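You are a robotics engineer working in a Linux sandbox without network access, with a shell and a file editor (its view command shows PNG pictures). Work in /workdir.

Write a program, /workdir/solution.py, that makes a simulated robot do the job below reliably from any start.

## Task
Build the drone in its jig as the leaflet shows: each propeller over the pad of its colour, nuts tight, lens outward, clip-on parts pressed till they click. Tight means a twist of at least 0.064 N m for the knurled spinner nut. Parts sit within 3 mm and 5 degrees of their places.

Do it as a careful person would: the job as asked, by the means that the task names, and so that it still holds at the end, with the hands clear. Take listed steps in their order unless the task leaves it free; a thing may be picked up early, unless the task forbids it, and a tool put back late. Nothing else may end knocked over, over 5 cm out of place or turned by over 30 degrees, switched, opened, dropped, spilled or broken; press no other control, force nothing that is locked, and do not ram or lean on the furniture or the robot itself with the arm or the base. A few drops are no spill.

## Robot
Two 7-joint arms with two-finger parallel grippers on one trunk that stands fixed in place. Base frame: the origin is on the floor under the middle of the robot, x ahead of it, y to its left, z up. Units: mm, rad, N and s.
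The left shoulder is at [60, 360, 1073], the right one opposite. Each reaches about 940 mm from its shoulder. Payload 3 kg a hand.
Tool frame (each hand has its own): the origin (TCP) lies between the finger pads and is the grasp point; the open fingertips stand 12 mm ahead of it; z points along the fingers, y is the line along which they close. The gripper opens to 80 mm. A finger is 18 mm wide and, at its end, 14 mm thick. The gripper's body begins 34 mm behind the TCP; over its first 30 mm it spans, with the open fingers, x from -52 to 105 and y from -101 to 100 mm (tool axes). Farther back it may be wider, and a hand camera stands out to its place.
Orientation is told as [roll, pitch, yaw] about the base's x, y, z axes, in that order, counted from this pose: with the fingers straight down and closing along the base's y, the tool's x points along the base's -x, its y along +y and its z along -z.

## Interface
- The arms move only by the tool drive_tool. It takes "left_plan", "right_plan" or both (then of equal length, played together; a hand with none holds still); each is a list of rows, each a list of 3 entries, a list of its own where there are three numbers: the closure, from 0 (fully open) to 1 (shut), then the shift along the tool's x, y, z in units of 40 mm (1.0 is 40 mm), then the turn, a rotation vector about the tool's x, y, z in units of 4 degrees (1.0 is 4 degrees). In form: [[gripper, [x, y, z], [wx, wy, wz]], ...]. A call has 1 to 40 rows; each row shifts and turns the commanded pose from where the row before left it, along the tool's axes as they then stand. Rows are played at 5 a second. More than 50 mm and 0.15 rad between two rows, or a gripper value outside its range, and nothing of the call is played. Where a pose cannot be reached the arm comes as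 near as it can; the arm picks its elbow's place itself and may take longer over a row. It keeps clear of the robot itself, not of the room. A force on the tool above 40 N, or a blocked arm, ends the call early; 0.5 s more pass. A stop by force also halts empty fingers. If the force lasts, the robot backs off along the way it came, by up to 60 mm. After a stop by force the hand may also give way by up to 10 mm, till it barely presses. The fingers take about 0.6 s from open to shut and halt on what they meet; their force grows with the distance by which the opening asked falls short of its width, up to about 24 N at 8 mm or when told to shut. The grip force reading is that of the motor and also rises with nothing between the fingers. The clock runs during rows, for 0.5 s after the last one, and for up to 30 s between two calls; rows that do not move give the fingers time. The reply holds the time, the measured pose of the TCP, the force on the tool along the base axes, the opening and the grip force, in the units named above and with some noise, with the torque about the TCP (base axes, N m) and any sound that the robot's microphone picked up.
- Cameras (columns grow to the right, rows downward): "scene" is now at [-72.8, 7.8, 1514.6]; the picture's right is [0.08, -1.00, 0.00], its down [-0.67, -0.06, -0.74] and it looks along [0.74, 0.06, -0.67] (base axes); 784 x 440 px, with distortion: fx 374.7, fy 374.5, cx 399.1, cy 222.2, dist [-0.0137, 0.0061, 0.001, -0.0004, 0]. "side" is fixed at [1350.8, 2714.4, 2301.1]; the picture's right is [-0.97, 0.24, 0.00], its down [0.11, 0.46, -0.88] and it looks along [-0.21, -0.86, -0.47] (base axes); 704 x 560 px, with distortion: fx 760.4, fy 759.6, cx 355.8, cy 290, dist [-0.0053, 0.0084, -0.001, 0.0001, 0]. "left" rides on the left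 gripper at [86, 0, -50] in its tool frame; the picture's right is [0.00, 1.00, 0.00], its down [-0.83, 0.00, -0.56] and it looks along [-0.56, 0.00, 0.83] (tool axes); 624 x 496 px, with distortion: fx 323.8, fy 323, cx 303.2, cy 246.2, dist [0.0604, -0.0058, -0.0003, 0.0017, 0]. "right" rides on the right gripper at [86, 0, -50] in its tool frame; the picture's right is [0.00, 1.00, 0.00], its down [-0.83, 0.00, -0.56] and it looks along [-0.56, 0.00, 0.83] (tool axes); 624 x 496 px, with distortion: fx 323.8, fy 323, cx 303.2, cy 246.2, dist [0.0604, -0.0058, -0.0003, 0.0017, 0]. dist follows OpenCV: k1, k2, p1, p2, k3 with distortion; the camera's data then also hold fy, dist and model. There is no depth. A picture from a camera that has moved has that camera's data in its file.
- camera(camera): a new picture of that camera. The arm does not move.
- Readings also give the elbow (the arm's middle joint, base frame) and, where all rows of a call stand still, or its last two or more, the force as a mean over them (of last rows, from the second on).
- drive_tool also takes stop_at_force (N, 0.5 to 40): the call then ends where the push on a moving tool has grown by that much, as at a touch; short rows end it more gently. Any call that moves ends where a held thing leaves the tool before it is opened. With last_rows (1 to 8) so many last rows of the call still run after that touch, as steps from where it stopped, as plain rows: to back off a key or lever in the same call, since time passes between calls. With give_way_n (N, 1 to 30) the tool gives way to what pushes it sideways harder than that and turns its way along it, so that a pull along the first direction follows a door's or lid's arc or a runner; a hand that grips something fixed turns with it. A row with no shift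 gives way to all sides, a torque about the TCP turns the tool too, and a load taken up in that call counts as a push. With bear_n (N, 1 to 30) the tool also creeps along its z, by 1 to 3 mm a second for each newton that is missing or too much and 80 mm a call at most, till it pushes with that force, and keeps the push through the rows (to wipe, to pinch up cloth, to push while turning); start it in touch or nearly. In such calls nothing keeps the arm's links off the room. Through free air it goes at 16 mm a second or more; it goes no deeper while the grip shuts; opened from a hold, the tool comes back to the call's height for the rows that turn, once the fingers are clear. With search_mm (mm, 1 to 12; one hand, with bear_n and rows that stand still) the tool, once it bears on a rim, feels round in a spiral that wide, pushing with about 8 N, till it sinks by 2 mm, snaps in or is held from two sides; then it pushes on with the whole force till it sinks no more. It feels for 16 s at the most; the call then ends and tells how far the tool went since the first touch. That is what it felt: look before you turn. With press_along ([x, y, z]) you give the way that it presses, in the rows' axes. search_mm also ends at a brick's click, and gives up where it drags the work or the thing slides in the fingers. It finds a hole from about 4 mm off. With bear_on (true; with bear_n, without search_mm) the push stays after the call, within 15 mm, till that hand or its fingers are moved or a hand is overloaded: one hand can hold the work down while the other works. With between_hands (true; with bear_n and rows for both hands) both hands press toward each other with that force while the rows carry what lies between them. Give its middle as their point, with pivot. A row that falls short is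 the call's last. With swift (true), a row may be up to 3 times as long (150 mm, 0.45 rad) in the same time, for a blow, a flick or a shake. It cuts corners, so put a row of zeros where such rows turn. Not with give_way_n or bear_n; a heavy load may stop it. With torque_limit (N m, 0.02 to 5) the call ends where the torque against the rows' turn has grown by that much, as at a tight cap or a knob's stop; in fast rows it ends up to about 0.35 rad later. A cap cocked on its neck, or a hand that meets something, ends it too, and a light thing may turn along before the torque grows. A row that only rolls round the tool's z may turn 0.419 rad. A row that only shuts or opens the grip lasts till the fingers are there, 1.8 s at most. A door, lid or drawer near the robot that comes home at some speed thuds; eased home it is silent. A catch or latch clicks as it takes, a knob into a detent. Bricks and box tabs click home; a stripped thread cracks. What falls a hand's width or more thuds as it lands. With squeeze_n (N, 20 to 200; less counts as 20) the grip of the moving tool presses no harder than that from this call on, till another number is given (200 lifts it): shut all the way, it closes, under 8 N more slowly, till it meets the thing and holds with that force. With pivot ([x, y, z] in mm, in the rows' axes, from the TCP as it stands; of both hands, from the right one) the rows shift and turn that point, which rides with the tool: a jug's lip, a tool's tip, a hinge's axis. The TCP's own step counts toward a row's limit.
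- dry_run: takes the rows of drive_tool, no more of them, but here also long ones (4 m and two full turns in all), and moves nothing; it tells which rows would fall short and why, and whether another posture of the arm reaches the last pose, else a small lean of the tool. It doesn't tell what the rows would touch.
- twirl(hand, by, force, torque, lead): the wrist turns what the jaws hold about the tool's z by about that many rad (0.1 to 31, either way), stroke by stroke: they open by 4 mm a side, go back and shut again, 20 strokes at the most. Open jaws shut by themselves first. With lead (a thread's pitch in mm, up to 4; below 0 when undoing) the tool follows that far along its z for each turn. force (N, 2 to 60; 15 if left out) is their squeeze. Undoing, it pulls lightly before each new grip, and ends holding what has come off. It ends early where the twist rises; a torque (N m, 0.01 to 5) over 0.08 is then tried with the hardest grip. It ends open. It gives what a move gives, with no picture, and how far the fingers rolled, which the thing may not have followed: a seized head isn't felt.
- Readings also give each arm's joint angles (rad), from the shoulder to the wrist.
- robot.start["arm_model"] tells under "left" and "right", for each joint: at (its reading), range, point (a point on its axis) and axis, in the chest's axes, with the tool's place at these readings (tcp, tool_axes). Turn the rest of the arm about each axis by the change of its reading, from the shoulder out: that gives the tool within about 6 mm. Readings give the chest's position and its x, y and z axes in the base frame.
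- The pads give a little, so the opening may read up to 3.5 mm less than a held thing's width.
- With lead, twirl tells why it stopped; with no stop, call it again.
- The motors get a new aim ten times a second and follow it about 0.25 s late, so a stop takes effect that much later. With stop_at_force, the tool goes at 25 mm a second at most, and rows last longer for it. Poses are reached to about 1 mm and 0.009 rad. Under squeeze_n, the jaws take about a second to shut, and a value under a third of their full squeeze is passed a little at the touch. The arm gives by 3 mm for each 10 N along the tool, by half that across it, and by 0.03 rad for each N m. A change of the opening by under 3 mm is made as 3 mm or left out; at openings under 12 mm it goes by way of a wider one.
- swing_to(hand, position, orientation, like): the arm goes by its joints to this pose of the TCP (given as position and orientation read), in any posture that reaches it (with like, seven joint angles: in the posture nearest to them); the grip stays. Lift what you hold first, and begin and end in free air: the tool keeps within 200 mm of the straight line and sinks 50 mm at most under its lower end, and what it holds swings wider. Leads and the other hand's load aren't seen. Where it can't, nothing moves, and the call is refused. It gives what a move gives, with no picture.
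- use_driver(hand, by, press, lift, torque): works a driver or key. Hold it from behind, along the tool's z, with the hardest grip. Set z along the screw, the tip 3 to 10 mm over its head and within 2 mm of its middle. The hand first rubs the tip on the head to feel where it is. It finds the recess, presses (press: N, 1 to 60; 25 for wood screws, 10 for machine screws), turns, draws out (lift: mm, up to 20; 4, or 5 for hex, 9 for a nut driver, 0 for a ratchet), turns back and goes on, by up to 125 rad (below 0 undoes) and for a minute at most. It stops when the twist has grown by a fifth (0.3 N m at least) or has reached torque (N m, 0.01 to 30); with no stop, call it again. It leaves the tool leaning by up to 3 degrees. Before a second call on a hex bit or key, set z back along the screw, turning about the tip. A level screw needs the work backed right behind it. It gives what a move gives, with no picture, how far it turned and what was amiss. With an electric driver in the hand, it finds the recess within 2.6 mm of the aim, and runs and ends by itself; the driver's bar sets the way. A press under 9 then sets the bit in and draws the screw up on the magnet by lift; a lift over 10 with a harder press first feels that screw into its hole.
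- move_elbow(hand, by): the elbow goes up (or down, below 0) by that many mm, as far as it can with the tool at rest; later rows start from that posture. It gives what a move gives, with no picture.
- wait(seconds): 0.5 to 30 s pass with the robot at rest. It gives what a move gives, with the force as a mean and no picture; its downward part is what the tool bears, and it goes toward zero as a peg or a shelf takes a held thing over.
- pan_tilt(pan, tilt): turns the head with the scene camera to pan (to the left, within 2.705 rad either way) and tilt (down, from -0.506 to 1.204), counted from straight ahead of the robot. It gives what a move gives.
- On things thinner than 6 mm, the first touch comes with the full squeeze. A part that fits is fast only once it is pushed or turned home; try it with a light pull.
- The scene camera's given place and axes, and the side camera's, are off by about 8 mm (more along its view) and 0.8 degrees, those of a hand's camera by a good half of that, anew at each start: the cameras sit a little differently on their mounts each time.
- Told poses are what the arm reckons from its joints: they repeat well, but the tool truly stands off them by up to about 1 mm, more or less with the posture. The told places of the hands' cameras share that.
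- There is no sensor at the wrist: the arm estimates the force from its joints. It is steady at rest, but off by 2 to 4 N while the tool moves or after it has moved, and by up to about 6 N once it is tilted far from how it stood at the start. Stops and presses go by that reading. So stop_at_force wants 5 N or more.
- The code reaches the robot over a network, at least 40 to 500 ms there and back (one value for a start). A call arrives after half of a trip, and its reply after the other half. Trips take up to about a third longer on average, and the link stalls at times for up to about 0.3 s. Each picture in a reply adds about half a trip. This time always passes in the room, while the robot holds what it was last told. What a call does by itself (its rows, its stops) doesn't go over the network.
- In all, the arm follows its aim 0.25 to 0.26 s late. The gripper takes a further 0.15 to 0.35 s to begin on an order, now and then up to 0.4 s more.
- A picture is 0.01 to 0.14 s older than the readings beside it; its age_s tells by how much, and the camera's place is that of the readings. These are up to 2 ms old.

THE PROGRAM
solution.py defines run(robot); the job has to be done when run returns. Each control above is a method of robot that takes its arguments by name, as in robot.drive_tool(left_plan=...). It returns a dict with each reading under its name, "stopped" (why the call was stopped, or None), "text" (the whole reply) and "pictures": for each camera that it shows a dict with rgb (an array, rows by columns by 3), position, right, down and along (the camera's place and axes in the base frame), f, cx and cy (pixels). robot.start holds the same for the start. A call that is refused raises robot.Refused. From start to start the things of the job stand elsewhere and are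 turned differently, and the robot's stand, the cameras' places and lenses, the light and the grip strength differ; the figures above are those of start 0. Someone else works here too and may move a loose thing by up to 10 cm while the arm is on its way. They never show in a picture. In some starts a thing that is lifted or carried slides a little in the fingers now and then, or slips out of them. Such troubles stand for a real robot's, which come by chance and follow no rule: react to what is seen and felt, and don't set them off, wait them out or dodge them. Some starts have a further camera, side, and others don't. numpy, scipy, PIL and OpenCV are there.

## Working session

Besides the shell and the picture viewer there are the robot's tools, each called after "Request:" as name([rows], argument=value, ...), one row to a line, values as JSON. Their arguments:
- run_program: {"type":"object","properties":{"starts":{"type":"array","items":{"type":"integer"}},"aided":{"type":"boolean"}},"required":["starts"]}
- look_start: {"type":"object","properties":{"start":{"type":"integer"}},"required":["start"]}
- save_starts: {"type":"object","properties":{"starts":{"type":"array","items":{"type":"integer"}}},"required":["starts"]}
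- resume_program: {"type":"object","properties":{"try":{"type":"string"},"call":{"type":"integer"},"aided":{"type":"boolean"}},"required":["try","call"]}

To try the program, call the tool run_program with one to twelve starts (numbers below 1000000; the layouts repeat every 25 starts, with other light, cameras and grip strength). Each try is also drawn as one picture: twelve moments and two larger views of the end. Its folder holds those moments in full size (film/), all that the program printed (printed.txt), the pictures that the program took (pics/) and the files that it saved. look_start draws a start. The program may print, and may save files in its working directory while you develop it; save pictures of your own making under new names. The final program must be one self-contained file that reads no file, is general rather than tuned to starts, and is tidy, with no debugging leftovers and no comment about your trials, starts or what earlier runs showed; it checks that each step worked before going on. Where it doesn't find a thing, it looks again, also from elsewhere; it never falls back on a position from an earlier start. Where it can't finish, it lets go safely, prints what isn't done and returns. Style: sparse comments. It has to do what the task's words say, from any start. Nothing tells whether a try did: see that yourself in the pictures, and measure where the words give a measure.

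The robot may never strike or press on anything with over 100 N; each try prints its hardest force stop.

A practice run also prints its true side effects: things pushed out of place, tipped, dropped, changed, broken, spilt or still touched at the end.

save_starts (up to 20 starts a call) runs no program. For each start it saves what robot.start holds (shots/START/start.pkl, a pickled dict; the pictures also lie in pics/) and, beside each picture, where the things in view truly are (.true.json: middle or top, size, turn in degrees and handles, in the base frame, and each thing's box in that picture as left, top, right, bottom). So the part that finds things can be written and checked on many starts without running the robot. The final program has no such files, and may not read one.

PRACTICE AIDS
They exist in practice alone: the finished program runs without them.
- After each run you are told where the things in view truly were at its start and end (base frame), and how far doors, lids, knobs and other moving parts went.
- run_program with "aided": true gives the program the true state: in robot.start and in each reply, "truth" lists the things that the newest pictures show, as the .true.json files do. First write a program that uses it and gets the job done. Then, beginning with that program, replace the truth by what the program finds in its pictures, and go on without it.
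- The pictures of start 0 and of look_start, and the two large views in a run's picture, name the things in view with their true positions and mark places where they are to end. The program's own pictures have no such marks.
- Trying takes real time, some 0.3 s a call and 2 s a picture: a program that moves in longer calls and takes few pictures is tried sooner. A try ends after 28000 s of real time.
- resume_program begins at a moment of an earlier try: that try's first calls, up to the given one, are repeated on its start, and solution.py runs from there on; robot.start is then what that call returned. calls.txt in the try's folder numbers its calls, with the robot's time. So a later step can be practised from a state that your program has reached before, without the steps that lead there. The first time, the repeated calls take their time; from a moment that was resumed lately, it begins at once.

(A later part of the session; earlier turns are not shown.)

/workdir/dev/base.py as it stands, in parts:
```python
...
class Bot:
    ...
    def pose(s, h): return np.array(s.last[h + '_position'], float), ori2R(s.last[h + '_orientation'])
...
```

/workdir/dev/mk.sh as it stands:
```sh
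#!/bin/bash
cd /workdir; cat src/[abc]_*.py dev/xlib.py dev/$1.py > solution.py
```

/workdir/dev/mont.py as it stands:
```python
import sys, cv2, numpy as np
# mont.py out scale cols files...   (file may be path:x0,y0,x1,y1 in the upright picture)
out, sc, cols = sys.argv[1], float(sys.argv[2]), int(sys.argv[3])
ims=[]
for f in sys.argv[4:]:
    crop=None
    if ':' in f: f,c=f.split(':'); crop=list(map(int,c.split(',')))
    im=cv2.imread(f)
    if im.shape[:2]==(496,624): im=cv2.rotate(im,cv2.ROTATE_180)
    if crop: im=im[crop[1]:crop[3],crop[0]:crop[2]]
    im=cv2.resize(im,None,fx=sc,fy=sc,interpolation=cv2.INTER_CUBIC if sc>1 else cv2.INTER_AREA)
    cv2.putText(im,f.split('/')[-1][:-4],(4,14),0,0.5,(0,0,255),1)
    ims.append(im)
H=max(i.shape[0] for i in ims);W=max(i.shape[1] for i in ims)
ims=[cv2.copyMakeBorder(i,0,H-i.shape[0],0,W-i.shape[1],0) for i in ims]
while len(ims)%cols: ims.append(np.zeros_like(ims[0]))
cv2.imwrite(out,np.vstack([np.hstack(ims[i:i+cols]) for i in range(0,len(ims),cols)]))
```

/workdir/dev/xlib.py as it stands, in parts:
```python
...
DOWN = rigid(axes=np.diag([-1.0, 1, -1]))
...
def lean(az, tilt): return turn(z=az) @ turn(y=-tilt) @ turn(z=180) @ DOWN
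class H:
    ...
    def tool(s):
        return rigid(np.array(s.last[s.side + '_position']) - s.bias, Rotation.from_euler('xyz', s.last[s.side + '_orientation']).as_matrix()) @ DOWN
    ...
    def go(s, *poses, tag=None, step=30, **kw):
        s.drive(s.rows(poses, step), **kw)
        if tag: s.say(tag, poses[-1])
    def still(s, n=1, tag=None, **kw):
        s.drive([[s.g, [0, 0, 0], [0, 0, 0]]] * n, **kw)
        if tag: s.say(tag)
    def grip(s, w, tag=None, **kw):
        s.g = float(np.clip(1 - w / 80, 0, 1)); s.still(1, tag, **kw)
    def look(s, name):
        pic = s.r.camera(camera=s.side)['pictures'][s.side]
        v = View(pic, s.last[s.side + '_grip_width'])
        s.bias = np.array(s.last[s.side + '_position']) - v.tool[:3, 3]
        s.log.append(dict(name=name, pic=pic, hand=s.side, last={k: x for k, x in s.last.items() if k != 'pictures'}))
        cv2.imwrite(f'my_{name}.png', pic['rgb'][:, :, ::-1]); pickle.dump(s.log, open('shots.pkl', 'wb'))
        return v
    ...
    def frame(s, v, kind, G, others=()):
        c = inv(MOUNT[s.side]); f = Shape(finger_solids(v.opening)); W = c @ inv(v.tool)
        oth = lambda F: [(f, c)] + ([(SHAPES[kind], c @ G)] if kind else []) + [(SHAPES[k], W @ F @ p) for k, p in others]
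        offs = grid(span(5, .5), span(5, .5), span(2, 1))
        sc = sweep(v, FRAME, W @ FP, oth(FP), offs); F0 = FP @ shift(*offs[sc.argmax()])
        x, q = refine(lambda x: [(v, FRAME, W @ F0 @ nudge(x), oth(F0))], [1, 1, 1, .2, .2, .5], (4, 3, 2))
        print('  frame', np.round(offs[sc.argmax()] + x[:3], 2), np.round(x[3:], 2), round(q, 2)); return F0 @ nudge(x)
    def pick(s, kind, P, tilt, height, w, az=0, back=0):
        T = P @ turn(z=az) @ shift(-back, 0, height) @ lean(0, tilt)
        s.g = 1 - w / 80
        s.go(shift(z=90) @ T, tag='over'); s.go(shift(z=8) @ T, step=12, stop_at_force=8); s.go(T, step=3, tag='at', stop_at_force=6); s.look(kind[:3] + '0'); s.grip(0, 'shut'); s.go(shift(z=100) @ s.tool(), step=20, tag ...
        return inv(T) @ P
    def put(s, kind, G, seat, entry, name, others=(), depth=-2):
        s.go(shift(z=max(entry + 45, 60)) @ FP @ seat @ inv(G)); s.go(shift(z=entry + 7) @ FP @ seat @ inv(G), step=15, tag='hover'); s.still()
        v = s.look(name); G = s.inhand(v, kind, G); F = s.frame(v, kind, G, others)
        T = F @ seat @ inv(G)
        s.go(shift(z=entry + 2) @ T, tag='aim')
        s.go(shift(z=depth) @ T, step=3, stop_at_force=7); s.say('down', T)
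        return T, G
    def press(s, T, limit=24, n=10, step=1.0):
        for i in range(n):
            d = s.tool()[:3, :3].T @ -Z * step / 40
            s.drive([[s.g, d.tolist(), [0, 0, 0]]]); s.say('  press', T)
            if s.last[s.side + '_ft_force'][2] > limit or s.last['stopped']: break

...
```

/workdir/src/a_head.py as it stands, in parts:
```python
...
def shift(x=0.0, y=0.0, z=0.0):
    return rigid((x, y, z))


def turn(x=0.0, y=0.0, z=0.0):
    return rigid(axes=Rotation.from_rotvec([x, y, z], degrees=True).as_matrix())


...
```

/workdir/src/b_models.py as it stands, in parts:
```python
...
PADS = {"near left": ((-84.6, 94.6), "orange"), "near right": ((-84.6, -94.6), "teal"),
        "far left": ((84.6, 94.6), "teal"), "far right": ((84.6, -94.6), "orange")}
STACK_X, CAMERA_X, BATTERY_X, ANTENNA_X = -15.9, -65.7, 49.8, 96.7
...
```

```bash
cd /workdir && sed "s/stopped in row.*/STOP/" runs/008_start0/printed.txt | cut -c1-190 | head -62; cd runs/008_start0; python3 ../../dev/mont.py ../../v/m.png 0.8 4 my_can0.png my_k1.png my_k2.png my_k3.png my_bat0.png my_y1.png my_y2.png my_y3.png; tail -5 calls.txt
```

```text
start p [704.8  64.7 803.6]  F [-6.9, -4.0, 16.2] T [-0.15, 0.2, -0.2] w 18.5 24.3 q7 -2.335  {'arm_model': {'left': {'at': [0.22585, 0.24138, 0.07522, 1.70693, -0.01798, 1.19311, 0.30578], 
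  press p [704.4  64.3 802.8] e [-0.4 -0.4 -0.8] [-0.1  0.3  0.1] F [-7.3, -4.5, 16.4] T [-0.29, -0.02, -0.18] w 18.5 23.9 q7 -2.33  {'heard': 'snap'}
  press p [704.4  64.3 802.8] e [-0.4 -0.4 -0.8] [-0.1  0.3  0.1] F [-8.6, -5.3, 18.5] T [-0.29, -0.01, -0.2] w 18.5 24.2 q7 -2.33  
  press p [704.4  64.3 802.8] e [-0.4 -0.4 -0.8] [-0.1  0.3  0.1] F [-9.4, -5.8, 20.1] T [-0.31, 0.03, -0.2] w 18.5 24.0 q7 -2.33  
  press p [704.4  64.3 802.8] e [-0.4 -0.4 -0.8] [-0.1  0.3  0.1] F [-10.1, -6.4, 21.9] T [-0.33, 0.05, -0.21] w 18.5 24.1 q7 -2.33  
  press p [704.4  64.3 802.8] e [-0.4 -0.4 -0.8] [-0.1  0.3  0.1] F [-11.1, -7.0, 23.5] T [-0.33, 0.05, -0.2] w 18.5 24.1 q7 -2.33  
  press p [704.4  64.3 802.8] e [-0.4 -0.4 -0.8] [-0.1  0.3  0.1] F [-11.7, -7.6, 25.3] T [-0.34, 0.06, -0.2] w 18.5 23.9 q7 -2.33  
  press p [704.4  64.3 802.8] e [-0.4 -0.4 -0.8] [-0.1  0.3  0.1] F [-12.6, -8.1, 26.7] T [-0.32, 0.11, -0.18] w 18.5 24.2 q7 -2.33  
  press p [704.4  64.3 802.8] e [-0.4 -0.4 -0.8] [-0.1  0.3  0.1] F [-13.3, -8.6, 28.6] T [-0.31, 0.11, -0.21] w 18.5 24.3 q7 -2.33  
  press p [704.6  64.3 802.3] e [-0.2 -0.4 -1.3] [-0.   0.4  0.2] F [-13.3, -9.1, 29.3] T [-0.13, 0.14, -0.17] w 18.6 24.3 q7 -2.328  
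  press p [704.9  64.4 801.7] e [ 0.1 -0.3 -1.9] [-0.   0.4  0.2] F [-10.9, -8.3, 28.9] T [-0.16, 0.14, -0.14] w 18.5 24.1 q7 -2.328  
  press p [705.   64.3 801.1] e [ 0.2 -0.4 -2.5] [0.1 0.5 0.2] F [-11.4, -8.9, 30.3] T [-0.11, 0.12, -0.19] w 18.9 23.5 q7 -2.328  
  press p [705.5  64.2 800.2] e [ 0.7 -0.5 -3.4] [0.1 0.5 0.2] F [-11.2, -8.7, 30.4] T [-0.1, 0.13, -0.19] w 18.9 24.1 q7 -2.328  
  press p [705.6  64.2 799.7] e [ 0.8 -0.5 -3.9] [-0.   0.5  0.2] F [-12.3, -9.4, 32.1] T [-0.12, 0.14, -0.21] w 18.5 23.3 q7 -2.328  
  press p [705.6  64.2 799.7] e [ 0.8 -0.5 -3.9] [-0.   0.5  0.2] F [-12.2, -9.3, 32.3] T [-0.13, 0.15, -0.23] w 18.5 24.0 q7 -2.33  
ow a turn about the tool's z of: [4.887, -1.396] | chest position: [-1.1, -0.3, 1073.2] | chest axes: [[1.0, 0.0, 0.0011], [0.0, 1.0, 0.0003], [-0.0011, -0.0003, 1.0]] | head pan, tilt: [0.0
ease p [705.6  64.2 799.7] e [ 0.  0. -8.] [ 0.  -0.1  0. ] F [-6.6, -5.1, 19.1] T [-0.04, -0.05, -0.22] w 18.5 24.0 q7 -2.328  
open p [705.6  64.  799.7]  F [-0.8, 0.9, -1.1] T [-0.02, -0.06, -0.32] w 40.6 0.0 q7 -2.327  
over p [ 895.6 -114.8  886.3] e [-0.4  1.   0.7] [ 0.1 -0.3 -0.2] F [-2.2, 1.8, 0.0] T [-0.01, -0.14, -0.43] w 24.4 0.1 q7 -3.056  
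at p [ 896.4 -116.5  796.2] e [ 0.4 -0.7  0.6] [ 0.1 -0.   0.1] F [-2.2, 0.3, 0.6] T [0.01, -0.01, -0.35] w 24.4 0.0 q7 -3.081  
shut p [ 896.3 -116.   796.1]  F [-2.6, -0.6, 2.0] T [0.09, -0.15, -0.55] w 4.8 23.8 q7 -3.081  
up p [ 895.6 -115.4  894.9] e [-0.7  0.6 -1.2] [ 0.1 -0.1  0. ] F [-2.4, 0.6, -1.8] T [0.04, -0.04, -0.64] w 4.8 24.4 q7 -3.051  
hover p [754.   63.7 859.4] e [0.1 1.3 0.7] [-0.1  0.   0.2] F [-1.8, 0.2, 0.2] T [0.12, 0.12, -0.35] w 4.8 23.8 q7 -2.337  
  inhand [-0.15 -0.2  -0.29  0.01  0.03 -0.39] 0.85
  frame [-0.08  1.    0.27] [-0.06  0.13 -0.01] 0.83
aim p [754.6  62.7 854.6] e [ 0.5 -0.8  0.3] [-0.   0.  -0.1] F [-2.3, -0.9, 0.2] T [0.2, -0.07, -0.39] w 4.8 24.0 q7 -2.351  
down p [754.   64.  831.9] e [-0.1  0.5  2.1] [ 0.1  0.1 -0.1] F [-1.8, -0.4, 5.0] T [0.01, -0.16, -0.49] w 4.8 24.0 q7 -2.33  
  press p [754.3  64.1 831.9] e [0.2 0.6 2.1] [ 0.1  0.3 -0.1] F [-3.0, -0.8, 7.2] T [-0.05, -0.15, -0.49] w 4.8 23.5 q7 -2.328  
  press p [754.2  64.1 831.8] e [0.1 0.6 2. ] [ 0.1  0.3 -0.1] F [-2.7, -0.9, 9.9] T [-0.07, -0.17, -0.48] w 4.8 24.1 q7 -2.325  
  press p [754.2  64.1 831.8] e [0.1 0.6 2. ] [ 0.1  0.4 -0.1] F [-3.1, -1.3, 12.7] T [-0.1, -0.17, -0.48] w 4.8 24.0 q7 -2.323  
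  press p [754.4  64.2 831.7] e [0.3 0.7 1.9] [ 0.1  0.5 -0.1] F [-3.6, -1.9, 15.5] T [-0.09, -0.11, -0.49] w 4.8 24.1 q7 -2.323  
  press p [754.8  64.3 831.6] e [0.7 0.8 1.8] [-0.   0.5 -0.1] F [-4.1, -2.2, 18.3] T [-0.18, -0.14, -0.5] w 4.8 23.7 q7 -2.321  
  press p [754.3  63.4 830.4] e [ 0.2 -0.1  0.6] [ 0.1  0.6 -0.1] F [-5.9, -3.6, 19.9] T [-0.03, -0.17, -0.47] w 4.8 24.0 q7 -2.318  {'heard': 'snap'}
  press p [754.3  63.4 830.4] e [ 0.2 -0.1  0.6] [ 0.   0.6 -0. ] F [-7.1, -4.7, 23.0] T [-0.07, -0.15, -0.47] w 4.8 24.5 q7 -2.318  
  press p [754.3  63.4 830.4] e [ 0.2 -0.1  0.6] [ 0.   0.7 -0. ] F [-7.9, -5.2, 26.1] T [-0.1, -0.11, -0.49] w 4.8 23.9 q7 -2.316  
  press p [754.3  63.4 830.4] e [ 0.2 -0.1  0.6] [ 0.   0.7 -0. ] F [-9.4, -6.3, 28.9] T [-0.09, -0.12, -0.49] w 4.8 24.5 q7 -2.316  
  press p [754.3  63.4 830.4] e [ 0.2 -0.1  0.6] [ 0.   0.8 -0. ] F [-10.4, -7.1, 32.0] T [-0.11, -0.08, -0.51] w 4.8 23.9 q7 -2.314  
  press p [754.3  63.4 830.4] e [ 0.2 -0.1  0.6] [ 0.2  0.9 -0. ] F [-11.6, -8.0, 34.9] T [-0.13, -0.1, -0.49] w 4.8 24.2 q7 -2.313  
open p [754.   63.5 830.2]  F [-1.9, 0.4, 0.8] T [0.1, -0.08, -0.43] w 23.8 0.1 q7 -2.309  
over p [ 883.2 -194.9  873.2] e [ 0.2 -0.1  1.6] [-0.1 -0.3 -0.1] F [-2.3, 1.6, -0.2] T [0.04, -0.23, -0.19] w 49.8 0.1 q7 -2.772  
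at p [ 883.3 -194.9  781.8] e [ 0.3 -0.1  0.2] [-0.2  0.3 -0.1] F [-2.3, 0.3, -1.2] T [0.22, -0.25, -0.42] w 49.8 0.0 q7 -2.749  
shut p [ 883.1 -194.6  781. ]  F [-2.6, 0.2, -0.9] T [0.16, -0.24, -0.39] w 33.5 23.7 q7 -2.747  
up p [ 882.5 -195.7  880.6] e [-0.6 -1.1 -0.4] [ 0.1 -0.1 -0. ] F [-1.9, -0.4, -1.4] T [0.14, -0.13, -0.32] w 33.5 23.6 q7 -2.763  
hover p [797.4  62.7 830.1] e [-0.2  0.5 -0.5] [ 0.1 -0.   0.1] F [-0.3, -0.7, -1.6] T [-0.05, -0.06, -0.25] w 33.5 24.2 q7 -2.248  
  inhand [ 0.34 -0.06  0.76  0.28  0.07  0.02] 0.86
  frame [ 0.39  0.95 -0.08] [-0.06  0.05 -0.02] 0.84
aim p [797.6  63.1 825.4] e [-0.  -0.3  0.7] [ 0.   0.  -0.1] F [-2.4, -1.4, -1.6] T [0.27, -0.25, -0.2] w 33.5 24.1 q7 -2.248  
down p [798.   63.5 821. ] e [0.4 0.1 6.7] [-0.2  0.1  0. ] F [-2.6, -0.2, -0.5] T [0.0, -0.19, -0.26] w 33.5 23.6 q7 -2.248 STOP
  press p [798.   63.5 821. ] e [0.4 0.1 6.7] [-0.   0.1  0. ] F [-3.8, -1.1, 2.9] T [-0.04, -0.16, -0.26] w 33.5 23.9 q7 -2.248  
  press p [798.   63.6 820.8] e [0.4 0.2 6.5] [-0.   0.3 -0. ] F [-5.8, -2.4, 5.8] T [-0.02, -0.24, -0.26] w 33.5 23.9 q7 -2.244  
  press p [798.1  63.7 820.6] e [0.5 0.3 6.3] [-0.1  0.4  0.1] F [-6.6, -2.4, 7.0] T [-0.09, -0.3, -0.26] w 33.5 23.9 q7 -2.241  
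  press p [798.2  63.8 820.3] e [0.6 0.4 6. ] [-0.1  0.5  0.1] F [-8.2, -3.5, 9.7] T [-0.04, -0.32, -0.35] w 33.5 24.1 q7 -2.239  
  press p [797.8  63.6 819.1] e [0.2 0.2 4.8] [-0.1  0.6  0.1] F [-6.3, -3.0, 10.9] T [-0.19, -0.39, -0.27] w 33.5 23.7 q7 -2.236  
  press p [797.7  63.7 818.5] e [0.1 0.3 4.2] [-0.1  0.5  0.1] F [-10.7, -4.4, 13.7] T [-0.22, -0.34, -0.33] w 33.5 23.6 q7 -2.238  
  press p [797.5  63.6 815.6] e [-0.1  0.2  1.3] [-0.2  0.4  0.1] F [-9.4, -2.9, 12.1] T [-0.12, -0.25, -0.41] w 33.7 23.9 q7 -2.236  {'heard': 'snap'}
  press p [797.5  63.5 815.6] e [-0.1  0.1  1.3] [-0.1  0.4  0.2] F [-11.6, -4.4, 15.7] T [-0.11, -0.13, -0.42] w 33.5 24.3 q7 -2.238  
  press p [797.5  63.5 815.6] e [-0.1  0.1  1.3] [-0.   0.4  0.2] F [-12.8, -5.6, 18.6] T [-0.13, -0.03, -0.38] w 33.5 23.8 q7 -2.238  
  press p [797.6  63.5 815.6] e [-0.   0.1  1.3] [-0.   0.4  0.2] F [-14.4, -6.4, 21.1] T [-0.15, -0.02, -0.39] w 33.5 24.3 q7 -2.239  
  press p [797.6  63.5 815.6] e [-0.   0.1  1.3] [-0.   0.4  0.2] F [-15.5, -7.3, 24.3] T [-0.17, 0.05, -0.43] w 33.5 24.2 q7 -2.239  
  press p [797.6  63.6 815.5] e [-0.   0.2  1.2] [-0.   0.4  0.2] F [-16.9, -8.2, 27.2] T [-0.21, 0.07, -0.41] w 33.5 24.0 q7 -2.239  
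  press p [798.1  63.6 815. ] e [0.5 0.2 0.7] [-0.   0.5  0.2] F [-16.1, -8.0, 28.9] T [-0.18, 0.06, -0.52] w 33.7 23.2 q7 -2.241  
  press p [798.4  63.6 814.6] e [0.8 0.2 0.3] [0.  0.7 0.2] F [-15.8, -8.2, 31.5] T [-0.2, 0.03, -0.5] w 33.8 23.5 q7 -2.238  
145 165.7 s drive_tool
146 165.8 s camera
147 167.9 s drive_tool
148 169.6 s drive_tool
149 169.7 s camera
```

View /workdir/v/m.png

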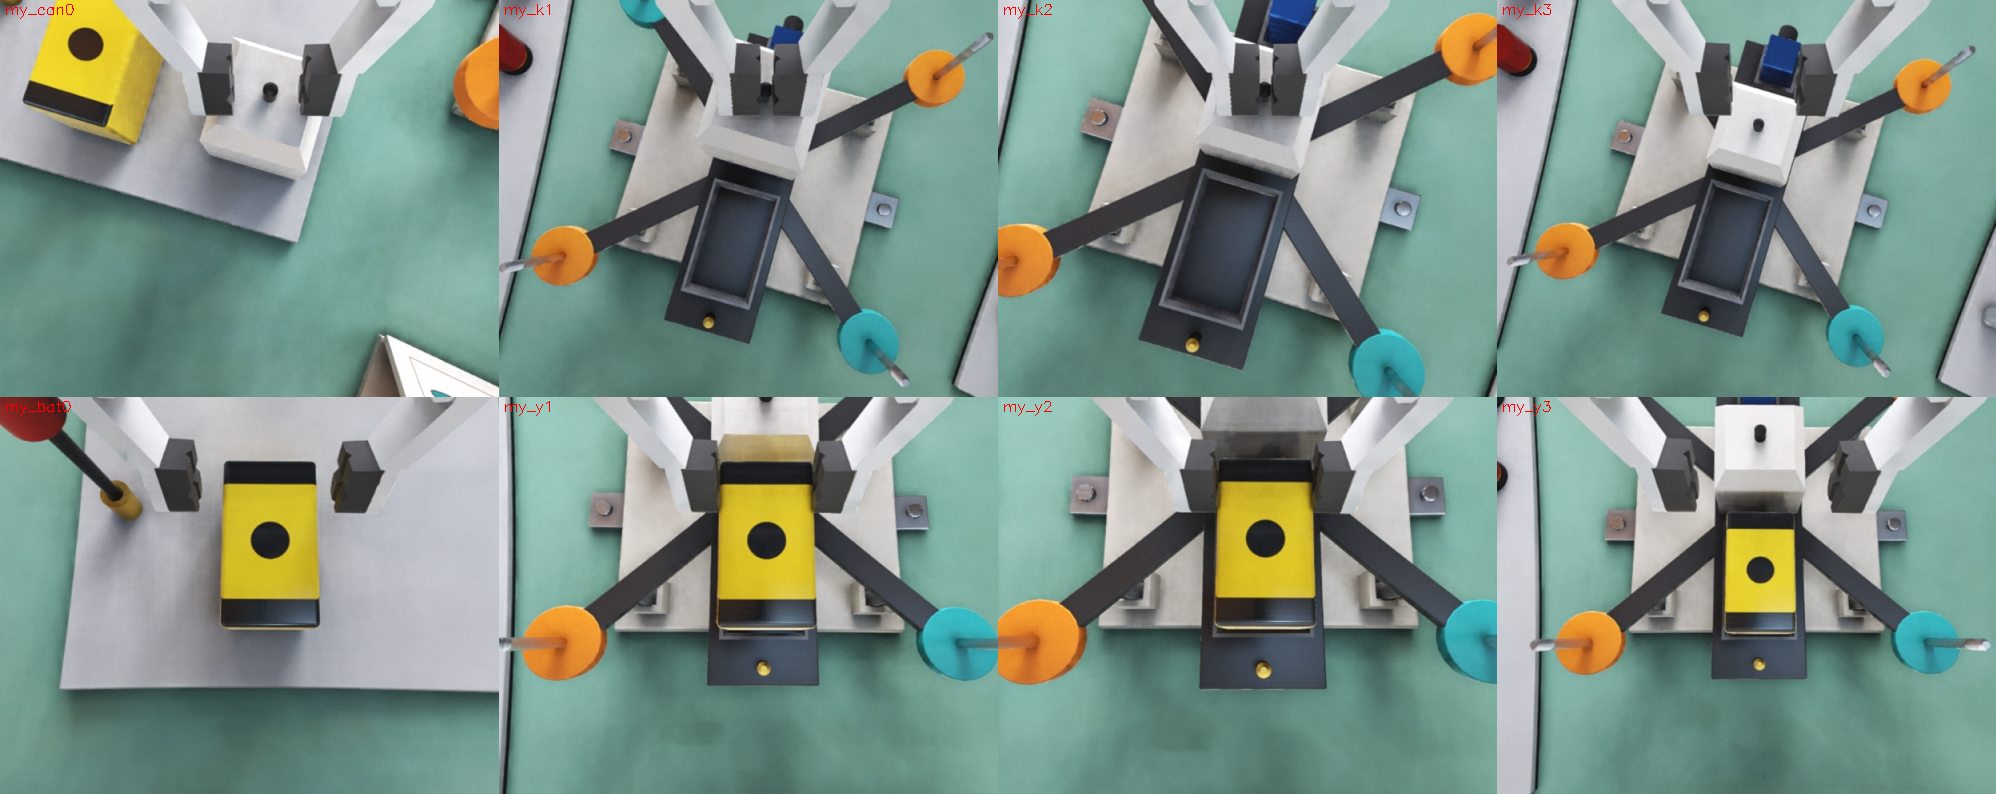

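```bash
cd /workdir
cat > dev/ex7.py <<'EOF'
def run(robot):
    log = []; R = H(robot, 'right', log); L = H(robot, 'left', log); R.g = 1 - 50 / 80
    R.still(); R.look('s')
    done = [('nose camera', shift(CAMERA_X)), ('canopy', shift(STACK_X)), ('battery', shift(BATTERY_X))]
    def part(A, kind, P, tilt, height, w, seat, entry, name, az0, az1, n=4):
        G = A.pick(kind, shift(*P) @ turn(z=az0), tilt, height, w)
        T, G = A.put(kind, G, seat @ turn(z=az1), entry, name + '1', done, depth=0)
        A.press(T, limit=12, n=n, step=1.5)
        v = A.look(name + '2'); A.grip(w, 'open'); A.go(shift(z=70) @ A.tool()); v = A.look(name + '3'); A.frame(v, None, None, done)
        done.append((kind, seat))
    pad = lambda n, z=0.2: shift(*PADS[n][0], z)
    part(R, 'motor', (672, -139, 748.2), 0, 19, 44, pad('near right'), 36, 'm', 15, 25)
    part(R, 'motor', (680, -203.6, 748.2), 12, 19, 44, pad('near left'), 36, 'n', 15, 40)
    part(R, 'motor', (745, -196, 748.2), 26, 19, 44, pad('far right'), 36, 'o', 15, 22, 8)
    R.go(shift(y=-250, z=50) @ R.tool())
EOF
dev/mk.sh ex7
```

```text
(no output)
```

Request:
resume_program(try="008_start0", call=148)

```text
start 0: the program ran to its end; ended at 252 s after 67 calls; force stops 0; side effects: none; picture: runs/009_start0/film.png
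truly, at the start (base frame, mm): motor middle [672.0, -139.0, 757.0], turned -83.0 degrees; propeller middle [626.0, 395.0, 760.0], turned -98.0 degrees; motor middle [680.0, -204.0, 757.0], turned -83.0 degrees; propeller middle [696.0, 386.0, 760.0], turned -98.0 degrees; motor middle [737.0, -132.0, 757.0], turned -83.0 degrees; propeller middle [765.0, 376.0, 760.0], turned -98.0 degrees; motor middle [745.0, -196.0, 757.0], turned -83.0 degrees; propeller middle [834.0, 367.0, 760.0], turned -98.0 degrees; power board middle [811.0, -123.0, 752.0], turned -83.0 degrees; flight board middle [820.0, -197.0, 752.0], turned -83.0 degrees; knurled spinner nut middle [613.0, 294.0, 758.0], turned -98.0 degrees; knurled spinner nut middle [682.0, 285.0, 758.0], turned -98.0 degrees; knurled spinner nut middle [751.0, 275.0, 758.0], turned -98.0 degrees; knurled spinner nut middle [821.0, 266.0, 758.0], turned -98.0 degrees; nose camera middle [689.0, -273.0, 758.0], turned -83.0 degrees; canopy middle [896.0, -116.0, 767.0], turned -83.0 degrees
truly, at the end (base frame, mm): motor middle [686.0, -33.0, 791.0], turned -74.0 degrees; propeller middle [626.0, 395.0, 760.0], turned -98.0 degrees; motor middle [685.0, 157.0, 791.0], turned -57.0 degrees; propeller middle [696.0, 386.0, 760.0], turned -98.0 degrees; motor middle [737.0, -132.0, 757.0], turned -83.0 degrees; propeller middle [765.0, 376.0, 760.0], turned -98.0 degrees; motor middle [855.0, -34.0, 791.0], turned -78.0 degrees; propeller middle [834.0, 367.0, 760.0], turned -98.0 degrees; power board middle [754.0, 62.0, 786.0], turned -90.0 degrees; flight board middle [754.0, 62.0, 794.0], turned -90.0 degrees; knurled spinner nut middle [613.0, 294.0, 758.0], turned -98.0 degrees; knurled spinner nut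 middle [682.0, 285.0, 758.0], turned -98.0 degrees; knurled spinner nut middle [751.0, 275.0, 758.0], turned -98.0 degrees; knurled spinner nut middle [821.0, 266.0, 758.0], turned -98.0 degrees; nose camera middle [700.0, 62.0, 793.0], turned -90.0 degrees; canopy middle [754.0, 62.0, 802.0], turned -90.0 degrees
 [ 743.4 -195.2  856.2] e [-1.6  0.8 -1. ] [0.2 0.1 0.3] F [-3.0, 0.9, 0.4] T [0.01, -0.07, -0.29] w 43.9 0.1 q7 -2.63  
at p [ 745.9 -196.3  767. ] e [ 0.9 -0.3 -0.2] [-0.2  0.  -0.5] F [-2.5, 0.5, -1.9] T [0.19, -0.24, -0.36] w 43.9 0.0 q7 -2.527  
shut p [ 745.6 -196.4  767.3]  F [-2.8, 1.4, -0.5] T [0.24, -0.36, -0.47] w 26.9 24.0 q7 -2.527  
up p [ 745.6 -196.2  867.5] e [0.  0.2 0.2] [-0.1 -0.1 -0.1] F [-1.6, 0.2, -1.8] T [0.08, -0.22, -0.25] w 26.9 24.1 q7 -2.644  
hover p [854.2 -31.6 844.6] e [-0.   0.8  0.2] [ 0.  -0.   0.1] F [-1.7, -0.3, 0.0] T [0.15, -0.14, -0.42] w 26.9 23.7 q7 -2.866  
  inhand [-1.33 -0.05  0.54 -0.05  0.39  0.03] 0.79
  frame [0.57 1.06 0.26] [-0.03  0.04 -0.27] 0.6
aim p [855.6 -31.9 838.8] e [ 0.1 -0.6 -0.3] [-0.1  0.2 -0.2] F [-2.9, -0.2, 1.2] T [0.02, -0.17, -0.39] w 26.9 24.3 q7 -2.864  
down p [856.4 -32.  828.1] e [ 0.9 -0.7 27. ] [-0.1  0.4 -0.2] F [-3.2, 0.5, -0.7] T [0.17, -0.23, -0.34] w 26.9 23.5 q7 -2.866 stopped in row 7 (right hand): the force on the tool changed by as much as was asked; the commanded pose now lies on the row's line, as far along as the tool got {'stopped in row 7 (right hand)': "the force on the tool changed by as much as was asked; the commanded pose now lies on the row's line, as far along as the tool got"}
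  press p [855.6 -31.9 826.8] e [ 0.1 -0.6 25.7] [ 0.1 -0.2 -0.1] F [-2.2, 0.8, -0.3] T [-0.03, -0.11, -0.32] w 26.9 24.0 q7 -2.871  
  press p [855.4 -31.7 826.5] e [-0.1 -0.4 25.4] [ 0.1 -0.  -0.2] F [-2.1, 1.1, 0.5] T [-0.03, -0.08, -0.35] w 26.9 23.8 q7 -2.869  
  press p [855.5 -31.9 824.8] e [ 0.  -0.6 23.7] [ 0.1 -0.  -0.2] F [-1.5, 0.6, 0.4] T [0.21, 0.09, -0.36] w 26.9 23.9 q7 -2.871  
  press p [855.6 -31.9 823.4] e [ 0.1 -0.6 22.3] [ 0.1 -0.  -0.2] F [-2.0, 0.4, 0.7] T [0.14, -0.04, -0.44] w 26.9 23.9 q7 -2.871  
  press p [855.7 -32.1 822.2] e [ 0.2 -0.8 21.1] [ 0.1 -0.  -0.2] F [-2.6, 0.2, -0.1] T [0.09, -0.04, -0.33] w 26.9 24.8 q7 -2.871  
  press p [855.9 -32.1 820.8] e [ 0.4 -0.8 19.7] [ 0.1 -0.  -0.1] F [-2.0, 0.2, -0.4] T [0.06, 0.06, -0.37] w 26.9 23.9 q7 -2.873  
  press p [855.9 -32.2 819.2] e [ 0.4 -0.9 18.1] [ 0.2 -0.  -0.2] F [-0.9, -0.6, -0.9] T [0.11, -0.04, -0.27] w 26.9 24.0 q7 -2.873  
  press p [855.9 -32.1 816.9] e [ 0.4 -0.8 15.8] [ 0.1 -0.  -0.1] F [-1.4, 0.2, -0.4] T [0.06, -0.08, -0.21] w 26.9 24.0 q7 -2.873  
open p [856.  -32.3 816.8]  F [-1.6, 0.1, 0.1] T [0.07, -0.07, -0.2] w 43.9 0.1 q7 -2.873  
  frame [0.22 0.45 0.26] [-0.06  0.08 -0.1 ] 0.77
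```

```bash
cd /workdir && sed "s/stopped in row.*/STOP/" runs/009_start0/printed.txt | cut -c1-190 | head -62; cd runs/009_start0; python3 ../../dev/mont.py ../../v/m.png 0.8 3 my_m1.png my_n1.png my_o1.png my_m2.png my_n2.png my_o2.png my_m3.png my_n3.png my_o3.png; tail -3 calls.txt
```

```text
over p [ 672.3 -138.7  858. ] e [0.3 0.3 0.8] [-0.  -0.1 -0.3] F [0.2, 0.1, -0.9] T [0.0, 0.16, -0.3] w 43.6 0.0 q7 -2.787  
at p [ 672.  -138.8  767.4] e [0.  0.2 0.2] [ 0.   0.1 -0.1] F [1.2, -0.6, 1.3] T [-0.05, 0.22, 0.06] w 43.6 0.0 q7 -2.73  
shut p [ 672.5 -138.4  767.5]  F [1.3, -0.8, 0.7] T [0.0, 0.31, 0.05] w 27.0 23.7 q7 -2.73  
up p [ 671.9 -138.1  867.1] e [-0.6  0.3 -0.4] [ 0.   0.  -0.1] F [0.7, -0.5, -1.6] T [0.11, 0.04, -0.03] w 27.0 24.3 q7 -2.782  
hover p [685.2 -32.2 844.6] e [ 0.2 -0.1  0.2] [-0.1 -0.1 -0.3] F [1.5, 0.1, -0.4] T [-0.16, 0.33, -0.38] w 27.0 23.7 q7 -2.819  
  inhand [ 0.08 -0.07  0.06  0.16  0.69  0.  ] 0.86
  frame [0.52 1.   0.02] [ 0.01 -0.01 -0.01] 0.75
aim p [685.6 -31.2 838.8] e [ 0.4 -0.  -0.5] [ 0.3 -0.1  0.2] F [0.9, 0.1, 0.5] T [0.03, 0.12, -0.06] w 27.0 23.1 q7 -2.806  
down p [685.  -31.3 801.5] e [-0.2 -0.1  0.2] [-0.2  0.2  0.2] F [0.1, 0.3, 0.8] T [-0.09, 0.08, -0.01] w 27.0 24.1 q7 -2.784  
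  press p [685.2 -31.3 801.4] e [ 0.  -0.1  0.1] [-0.2  0.2  0.2] F [-0.7, -0.5, 4.4] T [-0.1, 0.15, 0.0] w 27.0 23.5 q7 -2.784  
  press p [685.6 -31.1 801.6] e [0.4 0.1 0.3] [-0.1  0.2  0.2] F [-1.0, -0.5, 5.2] T [-0.08, 0.29, -0.03] w 27.0 23.6 q7 -2.786  
  press p [685.6 -31.1 801.6] e [0.4 0.1 0.3] [-0.2  0.4  0.2] F [-0.9, -1.3, 9.3] T [-0.1, 0.26, -0.04] w 27.0 24.1 q7 -2.784  
  press p [685.6 -31.  801.6] e [0.4 0.2 0.3] [-0.2  0.4  0.2] F [-2.0, -2.0, 10.7] T [-0.06, 0.23, -0.03] w 27.0 24.0 q7 -2.784  
open p [685.7 -31.1 801.7]  F [-0.8, -0.9, 0.3] T [0.05, 0.19, -0.17] w 43.9 0.1 q7 -2.784  
  frame [-0.11  1.09 -0.67] [-0.01  0.02  0.02] 0.66
over p [ 681.  -203.1  857.2] e [ 1.   0.5 -0. ] [ 0.1  0.3 -0.4] F [-0.6, 0.5, -0.3] T [-0.08, 0.02, -0.22] w 43.9 0.0 q7 -2.784  
at p [ 680.  -203.9  767.1] e [-0.  -0.3 -0.1] [-0.2  0.1  0.2] F [-0.7, -0.8, -0.3] T [-0.15, -0.08, -0.19] w 43.9 0.1 q7 -2.672  
shut p [ 680.  -203.9  767.8]  F [-1.6, -0.9, -0.1] T [0.22, -0.13, -0.16] w 26.9 23.9 q7 -2.679  
up p [ 679.9 -204.1  867.9] e [-0.1 -0.2  0.1] [-0.  -0.1 -0. ] F [-0.1, 1.5, -1.8] T [-0.07, -0.08, -0.2] w 26.9 23.9 q7 -2.784  
hover p [685.4 157.3 844.8] e [0.  0.3 0.4] [ 0.1 -0.   0.1] F [-1.0, -0.1, 0.2] T [-0.09, -0.03, -0.27] w 26.9 24.2 q7 -2.892  
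  inhand [-0.17 -0.01  0.05  0.09  0.55 -0.01] 0.86
  frame [-0.18  1.58  0.32] [-0.12  0.03 -0.  ] 0.73
aim p [684.8 158.3 840.2] e [-0.4 -0.4  0.7] [ 0.1 -0.5  0.1] F [-0.5, -0.5, -0.8] T [0.11, 0.12, -0.07] w 26.9 24.3 q7 -2.892  
down p [685.6 158.7 802.1] e [0.4 0.  0.6] [ 0.1  0.4 -0.4] F [-0.2, 0.2, 0.8] T [-0.02, -0.04, -0.11] w 26.9 24.2 q7 -2.89  
  press p [685.5 158.7 802.1] e [0.3 0.  0.6] [ 0.1  0.3 -0.4] F [-1.6, -0.9, 3.3] T [-0.06, -0.04, -0.11] w 26.9 23.5 q7 -2.89  
  press p [685.7 158.8 802. ] e [0.5 0.1 0.5] [-0.1  0.4 -0.2] F [-2.2, -1.4, 6.1] T [-0.09, -0.05, -0.13] w 26.9 23.9 q7 -2.889  
  press p [685.8 158.9 802. ] e [0.6 0.2 0.5] [-0.2  0.4 -0.4] F [-3.3, -2.1, 7.5] T [-0.1, -0.04, -0.13] w 26.9 24.3 q7 -2.889  
  press p [685.9 159.  801.9] e [0.7 0.3 0.4] [-0.3  0.4 -0.4] F [-4.7, -3.3, 10.6] T [-0.17, -0.03, -0.14] w 26.9 23.6 q7 -2.889  
open p [686.7 159.5 801.1]  F [0.4, -0.2, -0.1] T [-0.03, 0.02, -0.16] w 43.9 0.2 q7 -2.889  
  frame [-0.23  1.66  0.43] [-0.1   0.04 -0.07] 0.64
over p [ 743.4 -195.2  856.2] e [-1.6  0.8 -1. ] [0.2 0.1 0.3] F [-3.0, 0.9, 0.4] T [0.01, -0.07, -0.29] w 43.9 0.1 q7 -2.63  
at p [ 745.9 -196.3  767. ] e [ 0.9 -0.3 -0.2] [-0.2  0.  -0.5] F [-2.5, 0.5, -1.9] T [0.19, -0.24, -0.36] w 43.9 0.0 q7 -2.527  
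shut p [ 745.6 -196.4  767.3]  F [-2.8, 1.4, -0.5] T [0.24, -0.36, -0.47] w 26.9 24.0 q7 -2.527  
up p [ 745.6 -196.2  867.5] e [0.  0.2 0.2] [-0.1 -0.1 -0.1] F [-1.6, 0.2, -1.8] T [0.08, -0.22, -0.25] w 26.9 24.1 q7 -2.644  
hover p [854.2 -31.6 844.6] e [-0.   0.8  0.2] [ 0.  -0.   0.1] F [-1.7, -0.3, 0.0] T [0.15, -0.14, -0.42] w 26.9 23.7 q7 -2.866  
  inhand [-1.33 -0.05  0.54 -0.05  0.39  0.03] 0.79
  frame [0.57 1.06 0.26] [-0.03  0.04 -0.27] 0.6
aim p [855.6 -31.9 838.8] e [ 0.1 -0.6 -0.3] [-0.1  0.2 -0.2] F [-2.9, -0.2, 1.2] T [0.02, -0.17, -0.39] w 26.9 24.3 q7 -2.864  
down p [856.4 -32.  828.1] e [ 0.9 -0.7 27. ] [-0.1  0.4 -0.2] F [-3.2, 0.5, -0.7] T [0.17, -0.23, -0.34] w 26.9 23.5 q7 -2.866 STOP
  press p [855.6 -31.9 826.8] e [ 0.1 -0.6 25.7] [ 0.1 -0.2 -0.1] F [-2.2, 0.8, -0.3] T [-0.03, -0.11, -0.32] w 26.9 24.0 q7 -2.871  
  press p [855.4 -31.7 826.5] e [-0.1 -0.4 25.4] [ 0.1 -0.  -0.2] F [-2.1, 1.1, 0.5] T [-0.03, -0.08, -0.35] w 26.9 23.8 q7 -2.869  
  press p [855.5 -31.9 824.8] e [ 0.  -0.6 23.7] [ 0.1 -0.  -0.2] F [-1.5, 0.6, 0.4] T [0.21, 0.09, -0.36] w 26.9 23.9 q7 -2.871  
  press p [855.6 -31.9 823.4] e [ 0.1 -0.6 22.3] [ 0.1 -0.  -0.2] F [-2.0, 0.4, 0.7] T [0.14, -0.04, -0.44] w 26.9 23.9 q7 -2.871  
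  press p [855.7 -32.1 822.2] e [ 0.2 -0.8 21.1] [ 0.1 -0.  -0.2] F [-2.6, 0.2, -0.1] T [0.09, -0.04, -0.33] w 26.9 24.8 q7 -2.871  
  press p [855.9 -32.1 820.8] e [ 0.4 -0.8 19.7] [ 0.1 -0.  -0.1] F [-2.0, 0.2, -0.4] T [0.06, 0.06, -0.37] w 26.9 23.9 q7 -2.873  
  press p [855.9 -32.2 819.2] e [ 0.4 -0.9 18.1] [ 0.2 -0.  -0.2] F [-0.9, -0.6, -0.9] T [0.11, -0.04, -0.27] w 26.9 24.0 q7 -2.873  
  press p [855.9 -32.1 816.9] e [ 0.4 -0.8 15.8] [ 0.1 -0.  -0.1] F [-1.4, 0.2, -0.4] T [0.06, -0.08, -0.21] w 26.9 24.0 q7 -2.873  
open p [856.  -32.3 816.8]  F [-1.6, 0.1, 0.1] T [0.07, -0.07, -0.2] w 43.9 0.1 q7 -2.873  
  frame [0.22 0.45 0.26] [-0.06  0.08 -0.1 ] 0.77
213 249.6 s drive_tool
214 249.7 s camera
215 252.2 s drive_tool
```

View /workdir/v/m.png

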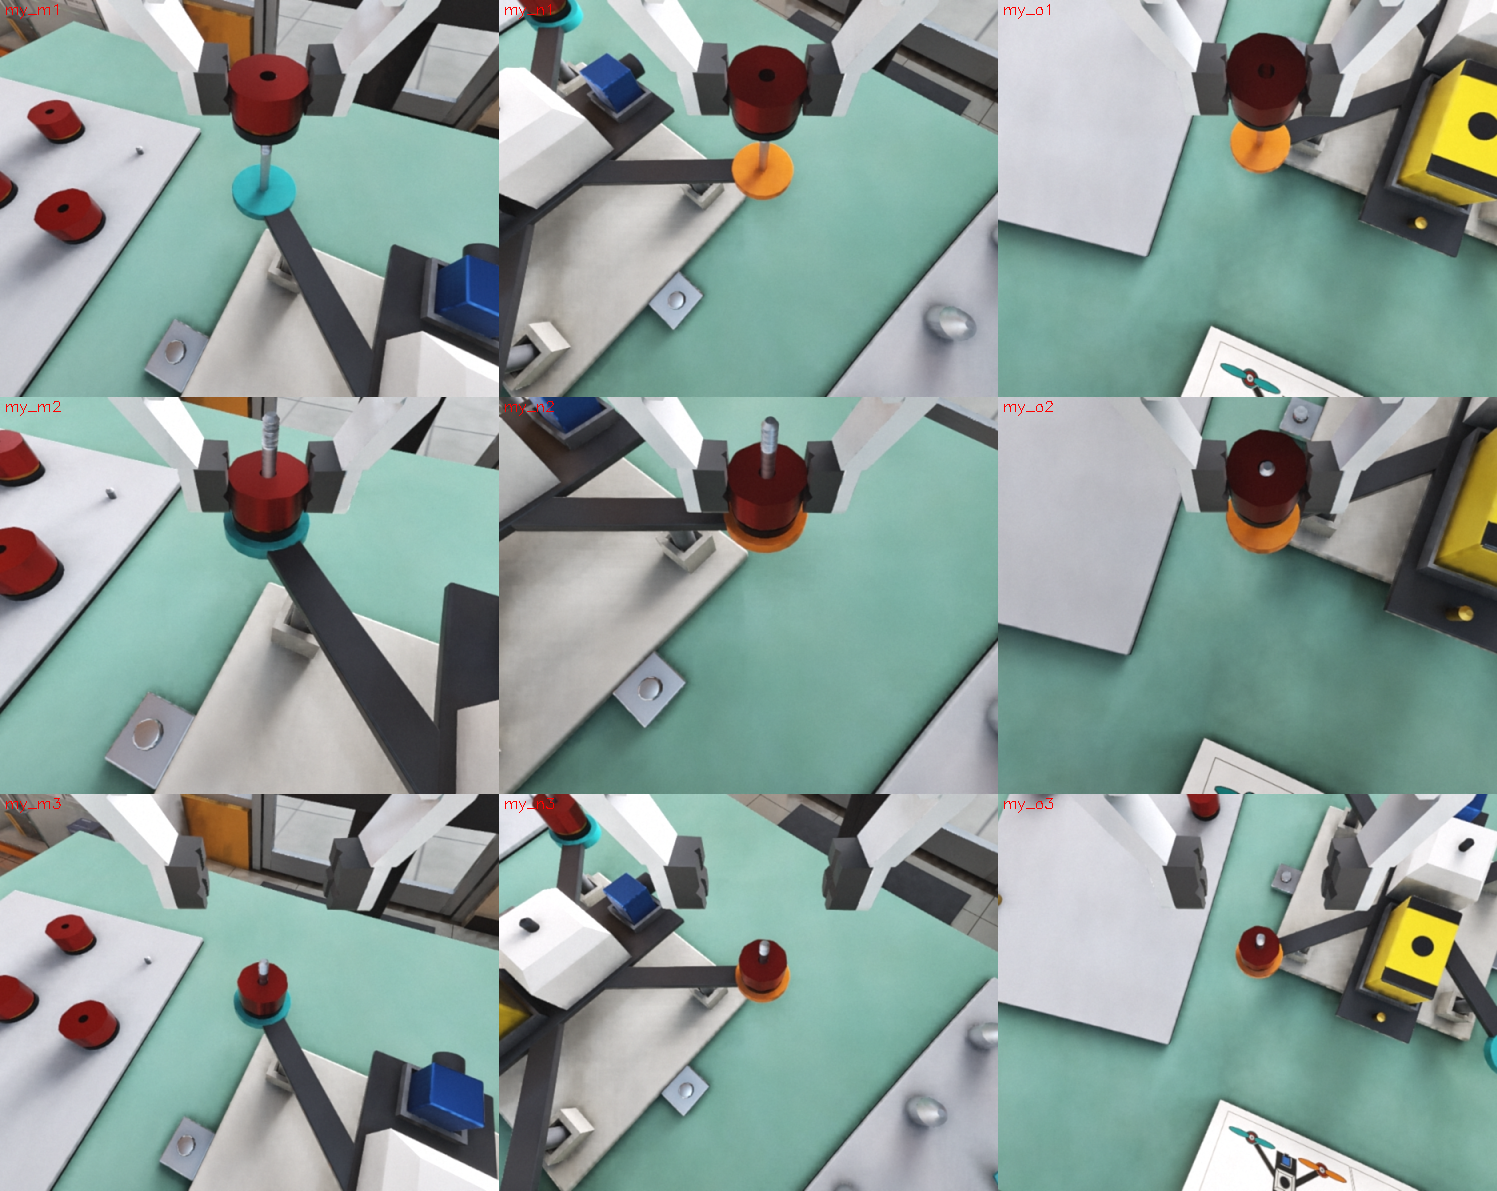

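```bash
cd /workdir
cat > dev/ex8.py <<'EOF'
def run(robot):
    log = []; R = H(robot, 'right', log); L = H(robot, 'left', log); R.g = 1 - 50 / 80
    R.go(shift(560, -420, 950) @ lean(-5, 0)); L.last = R.last
    L.still(); L.look('s')
    A = shift(600, 250, 930)
    L.go(A @ turn(z=-90) @ DOWN, A @ lean(-5, 10), tag='flip')
    done = [('nose camera', shift(CAMERA_X)), ('canopy', shift(STACK_X)), ('battery', shift(BATTERY_X))]
    pad = lambda n, z=0.2: shift(*PADS[n][0], z)
    done += [('motor', pad(n)) for n in ('near left', 'near right', 'far right')]
    def part(A, kind, P, tilt, height, w, seat, entry, name, az0, az1, n=2, twist=0):
        G = A.pick(kind, shift(*P) @ turn(z=az0), tilt, height, w) @ turn(z=twist)
        T, G = A.put(kind, G, seat @ turn(z=az1 + twist), entry, name + '1', done, depth=0)
        A.press(T, limit=8, n=n, step=1.5)
        v = A.look(name + '2'); A.grip(w, 'open'); A.go(shift(z=80) @ A.tool()); v = A.look(name + '3'); A.frame(v, None, None, done)
        done.append((kind, seat @ turn(z=az1 + twist)))
    part(L, 'motor', (737, -131.6, 748.2), 20, 19, 44, pad('far left'), 36, 'm', -33, -14)
    part(L, 'orange propeller', (626, 395, 756), 40, 15, 32, pad('far right', 19), 17, 'p', 82, -26, twist=90)
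    part(L, 'teal propeller', (695.6, 385.6, 756), 16, 15, 32, pad('far left', 19), 17, 'q', 82, -14, twist=90)
    part(L, 'teal propeller', (765, 376, 756), 0, 14.5, 32, pad('near right', 19), 17, 'r', 82, 90, twist=90)
    part(L, 'orange propeller', (834, 366.6, 756), 12, 15, 54, pad('near left', 19), 17, 't', 37, 40, twist=90)
EOF
dev/mk.sh ex8
```

```text
(no output)
```

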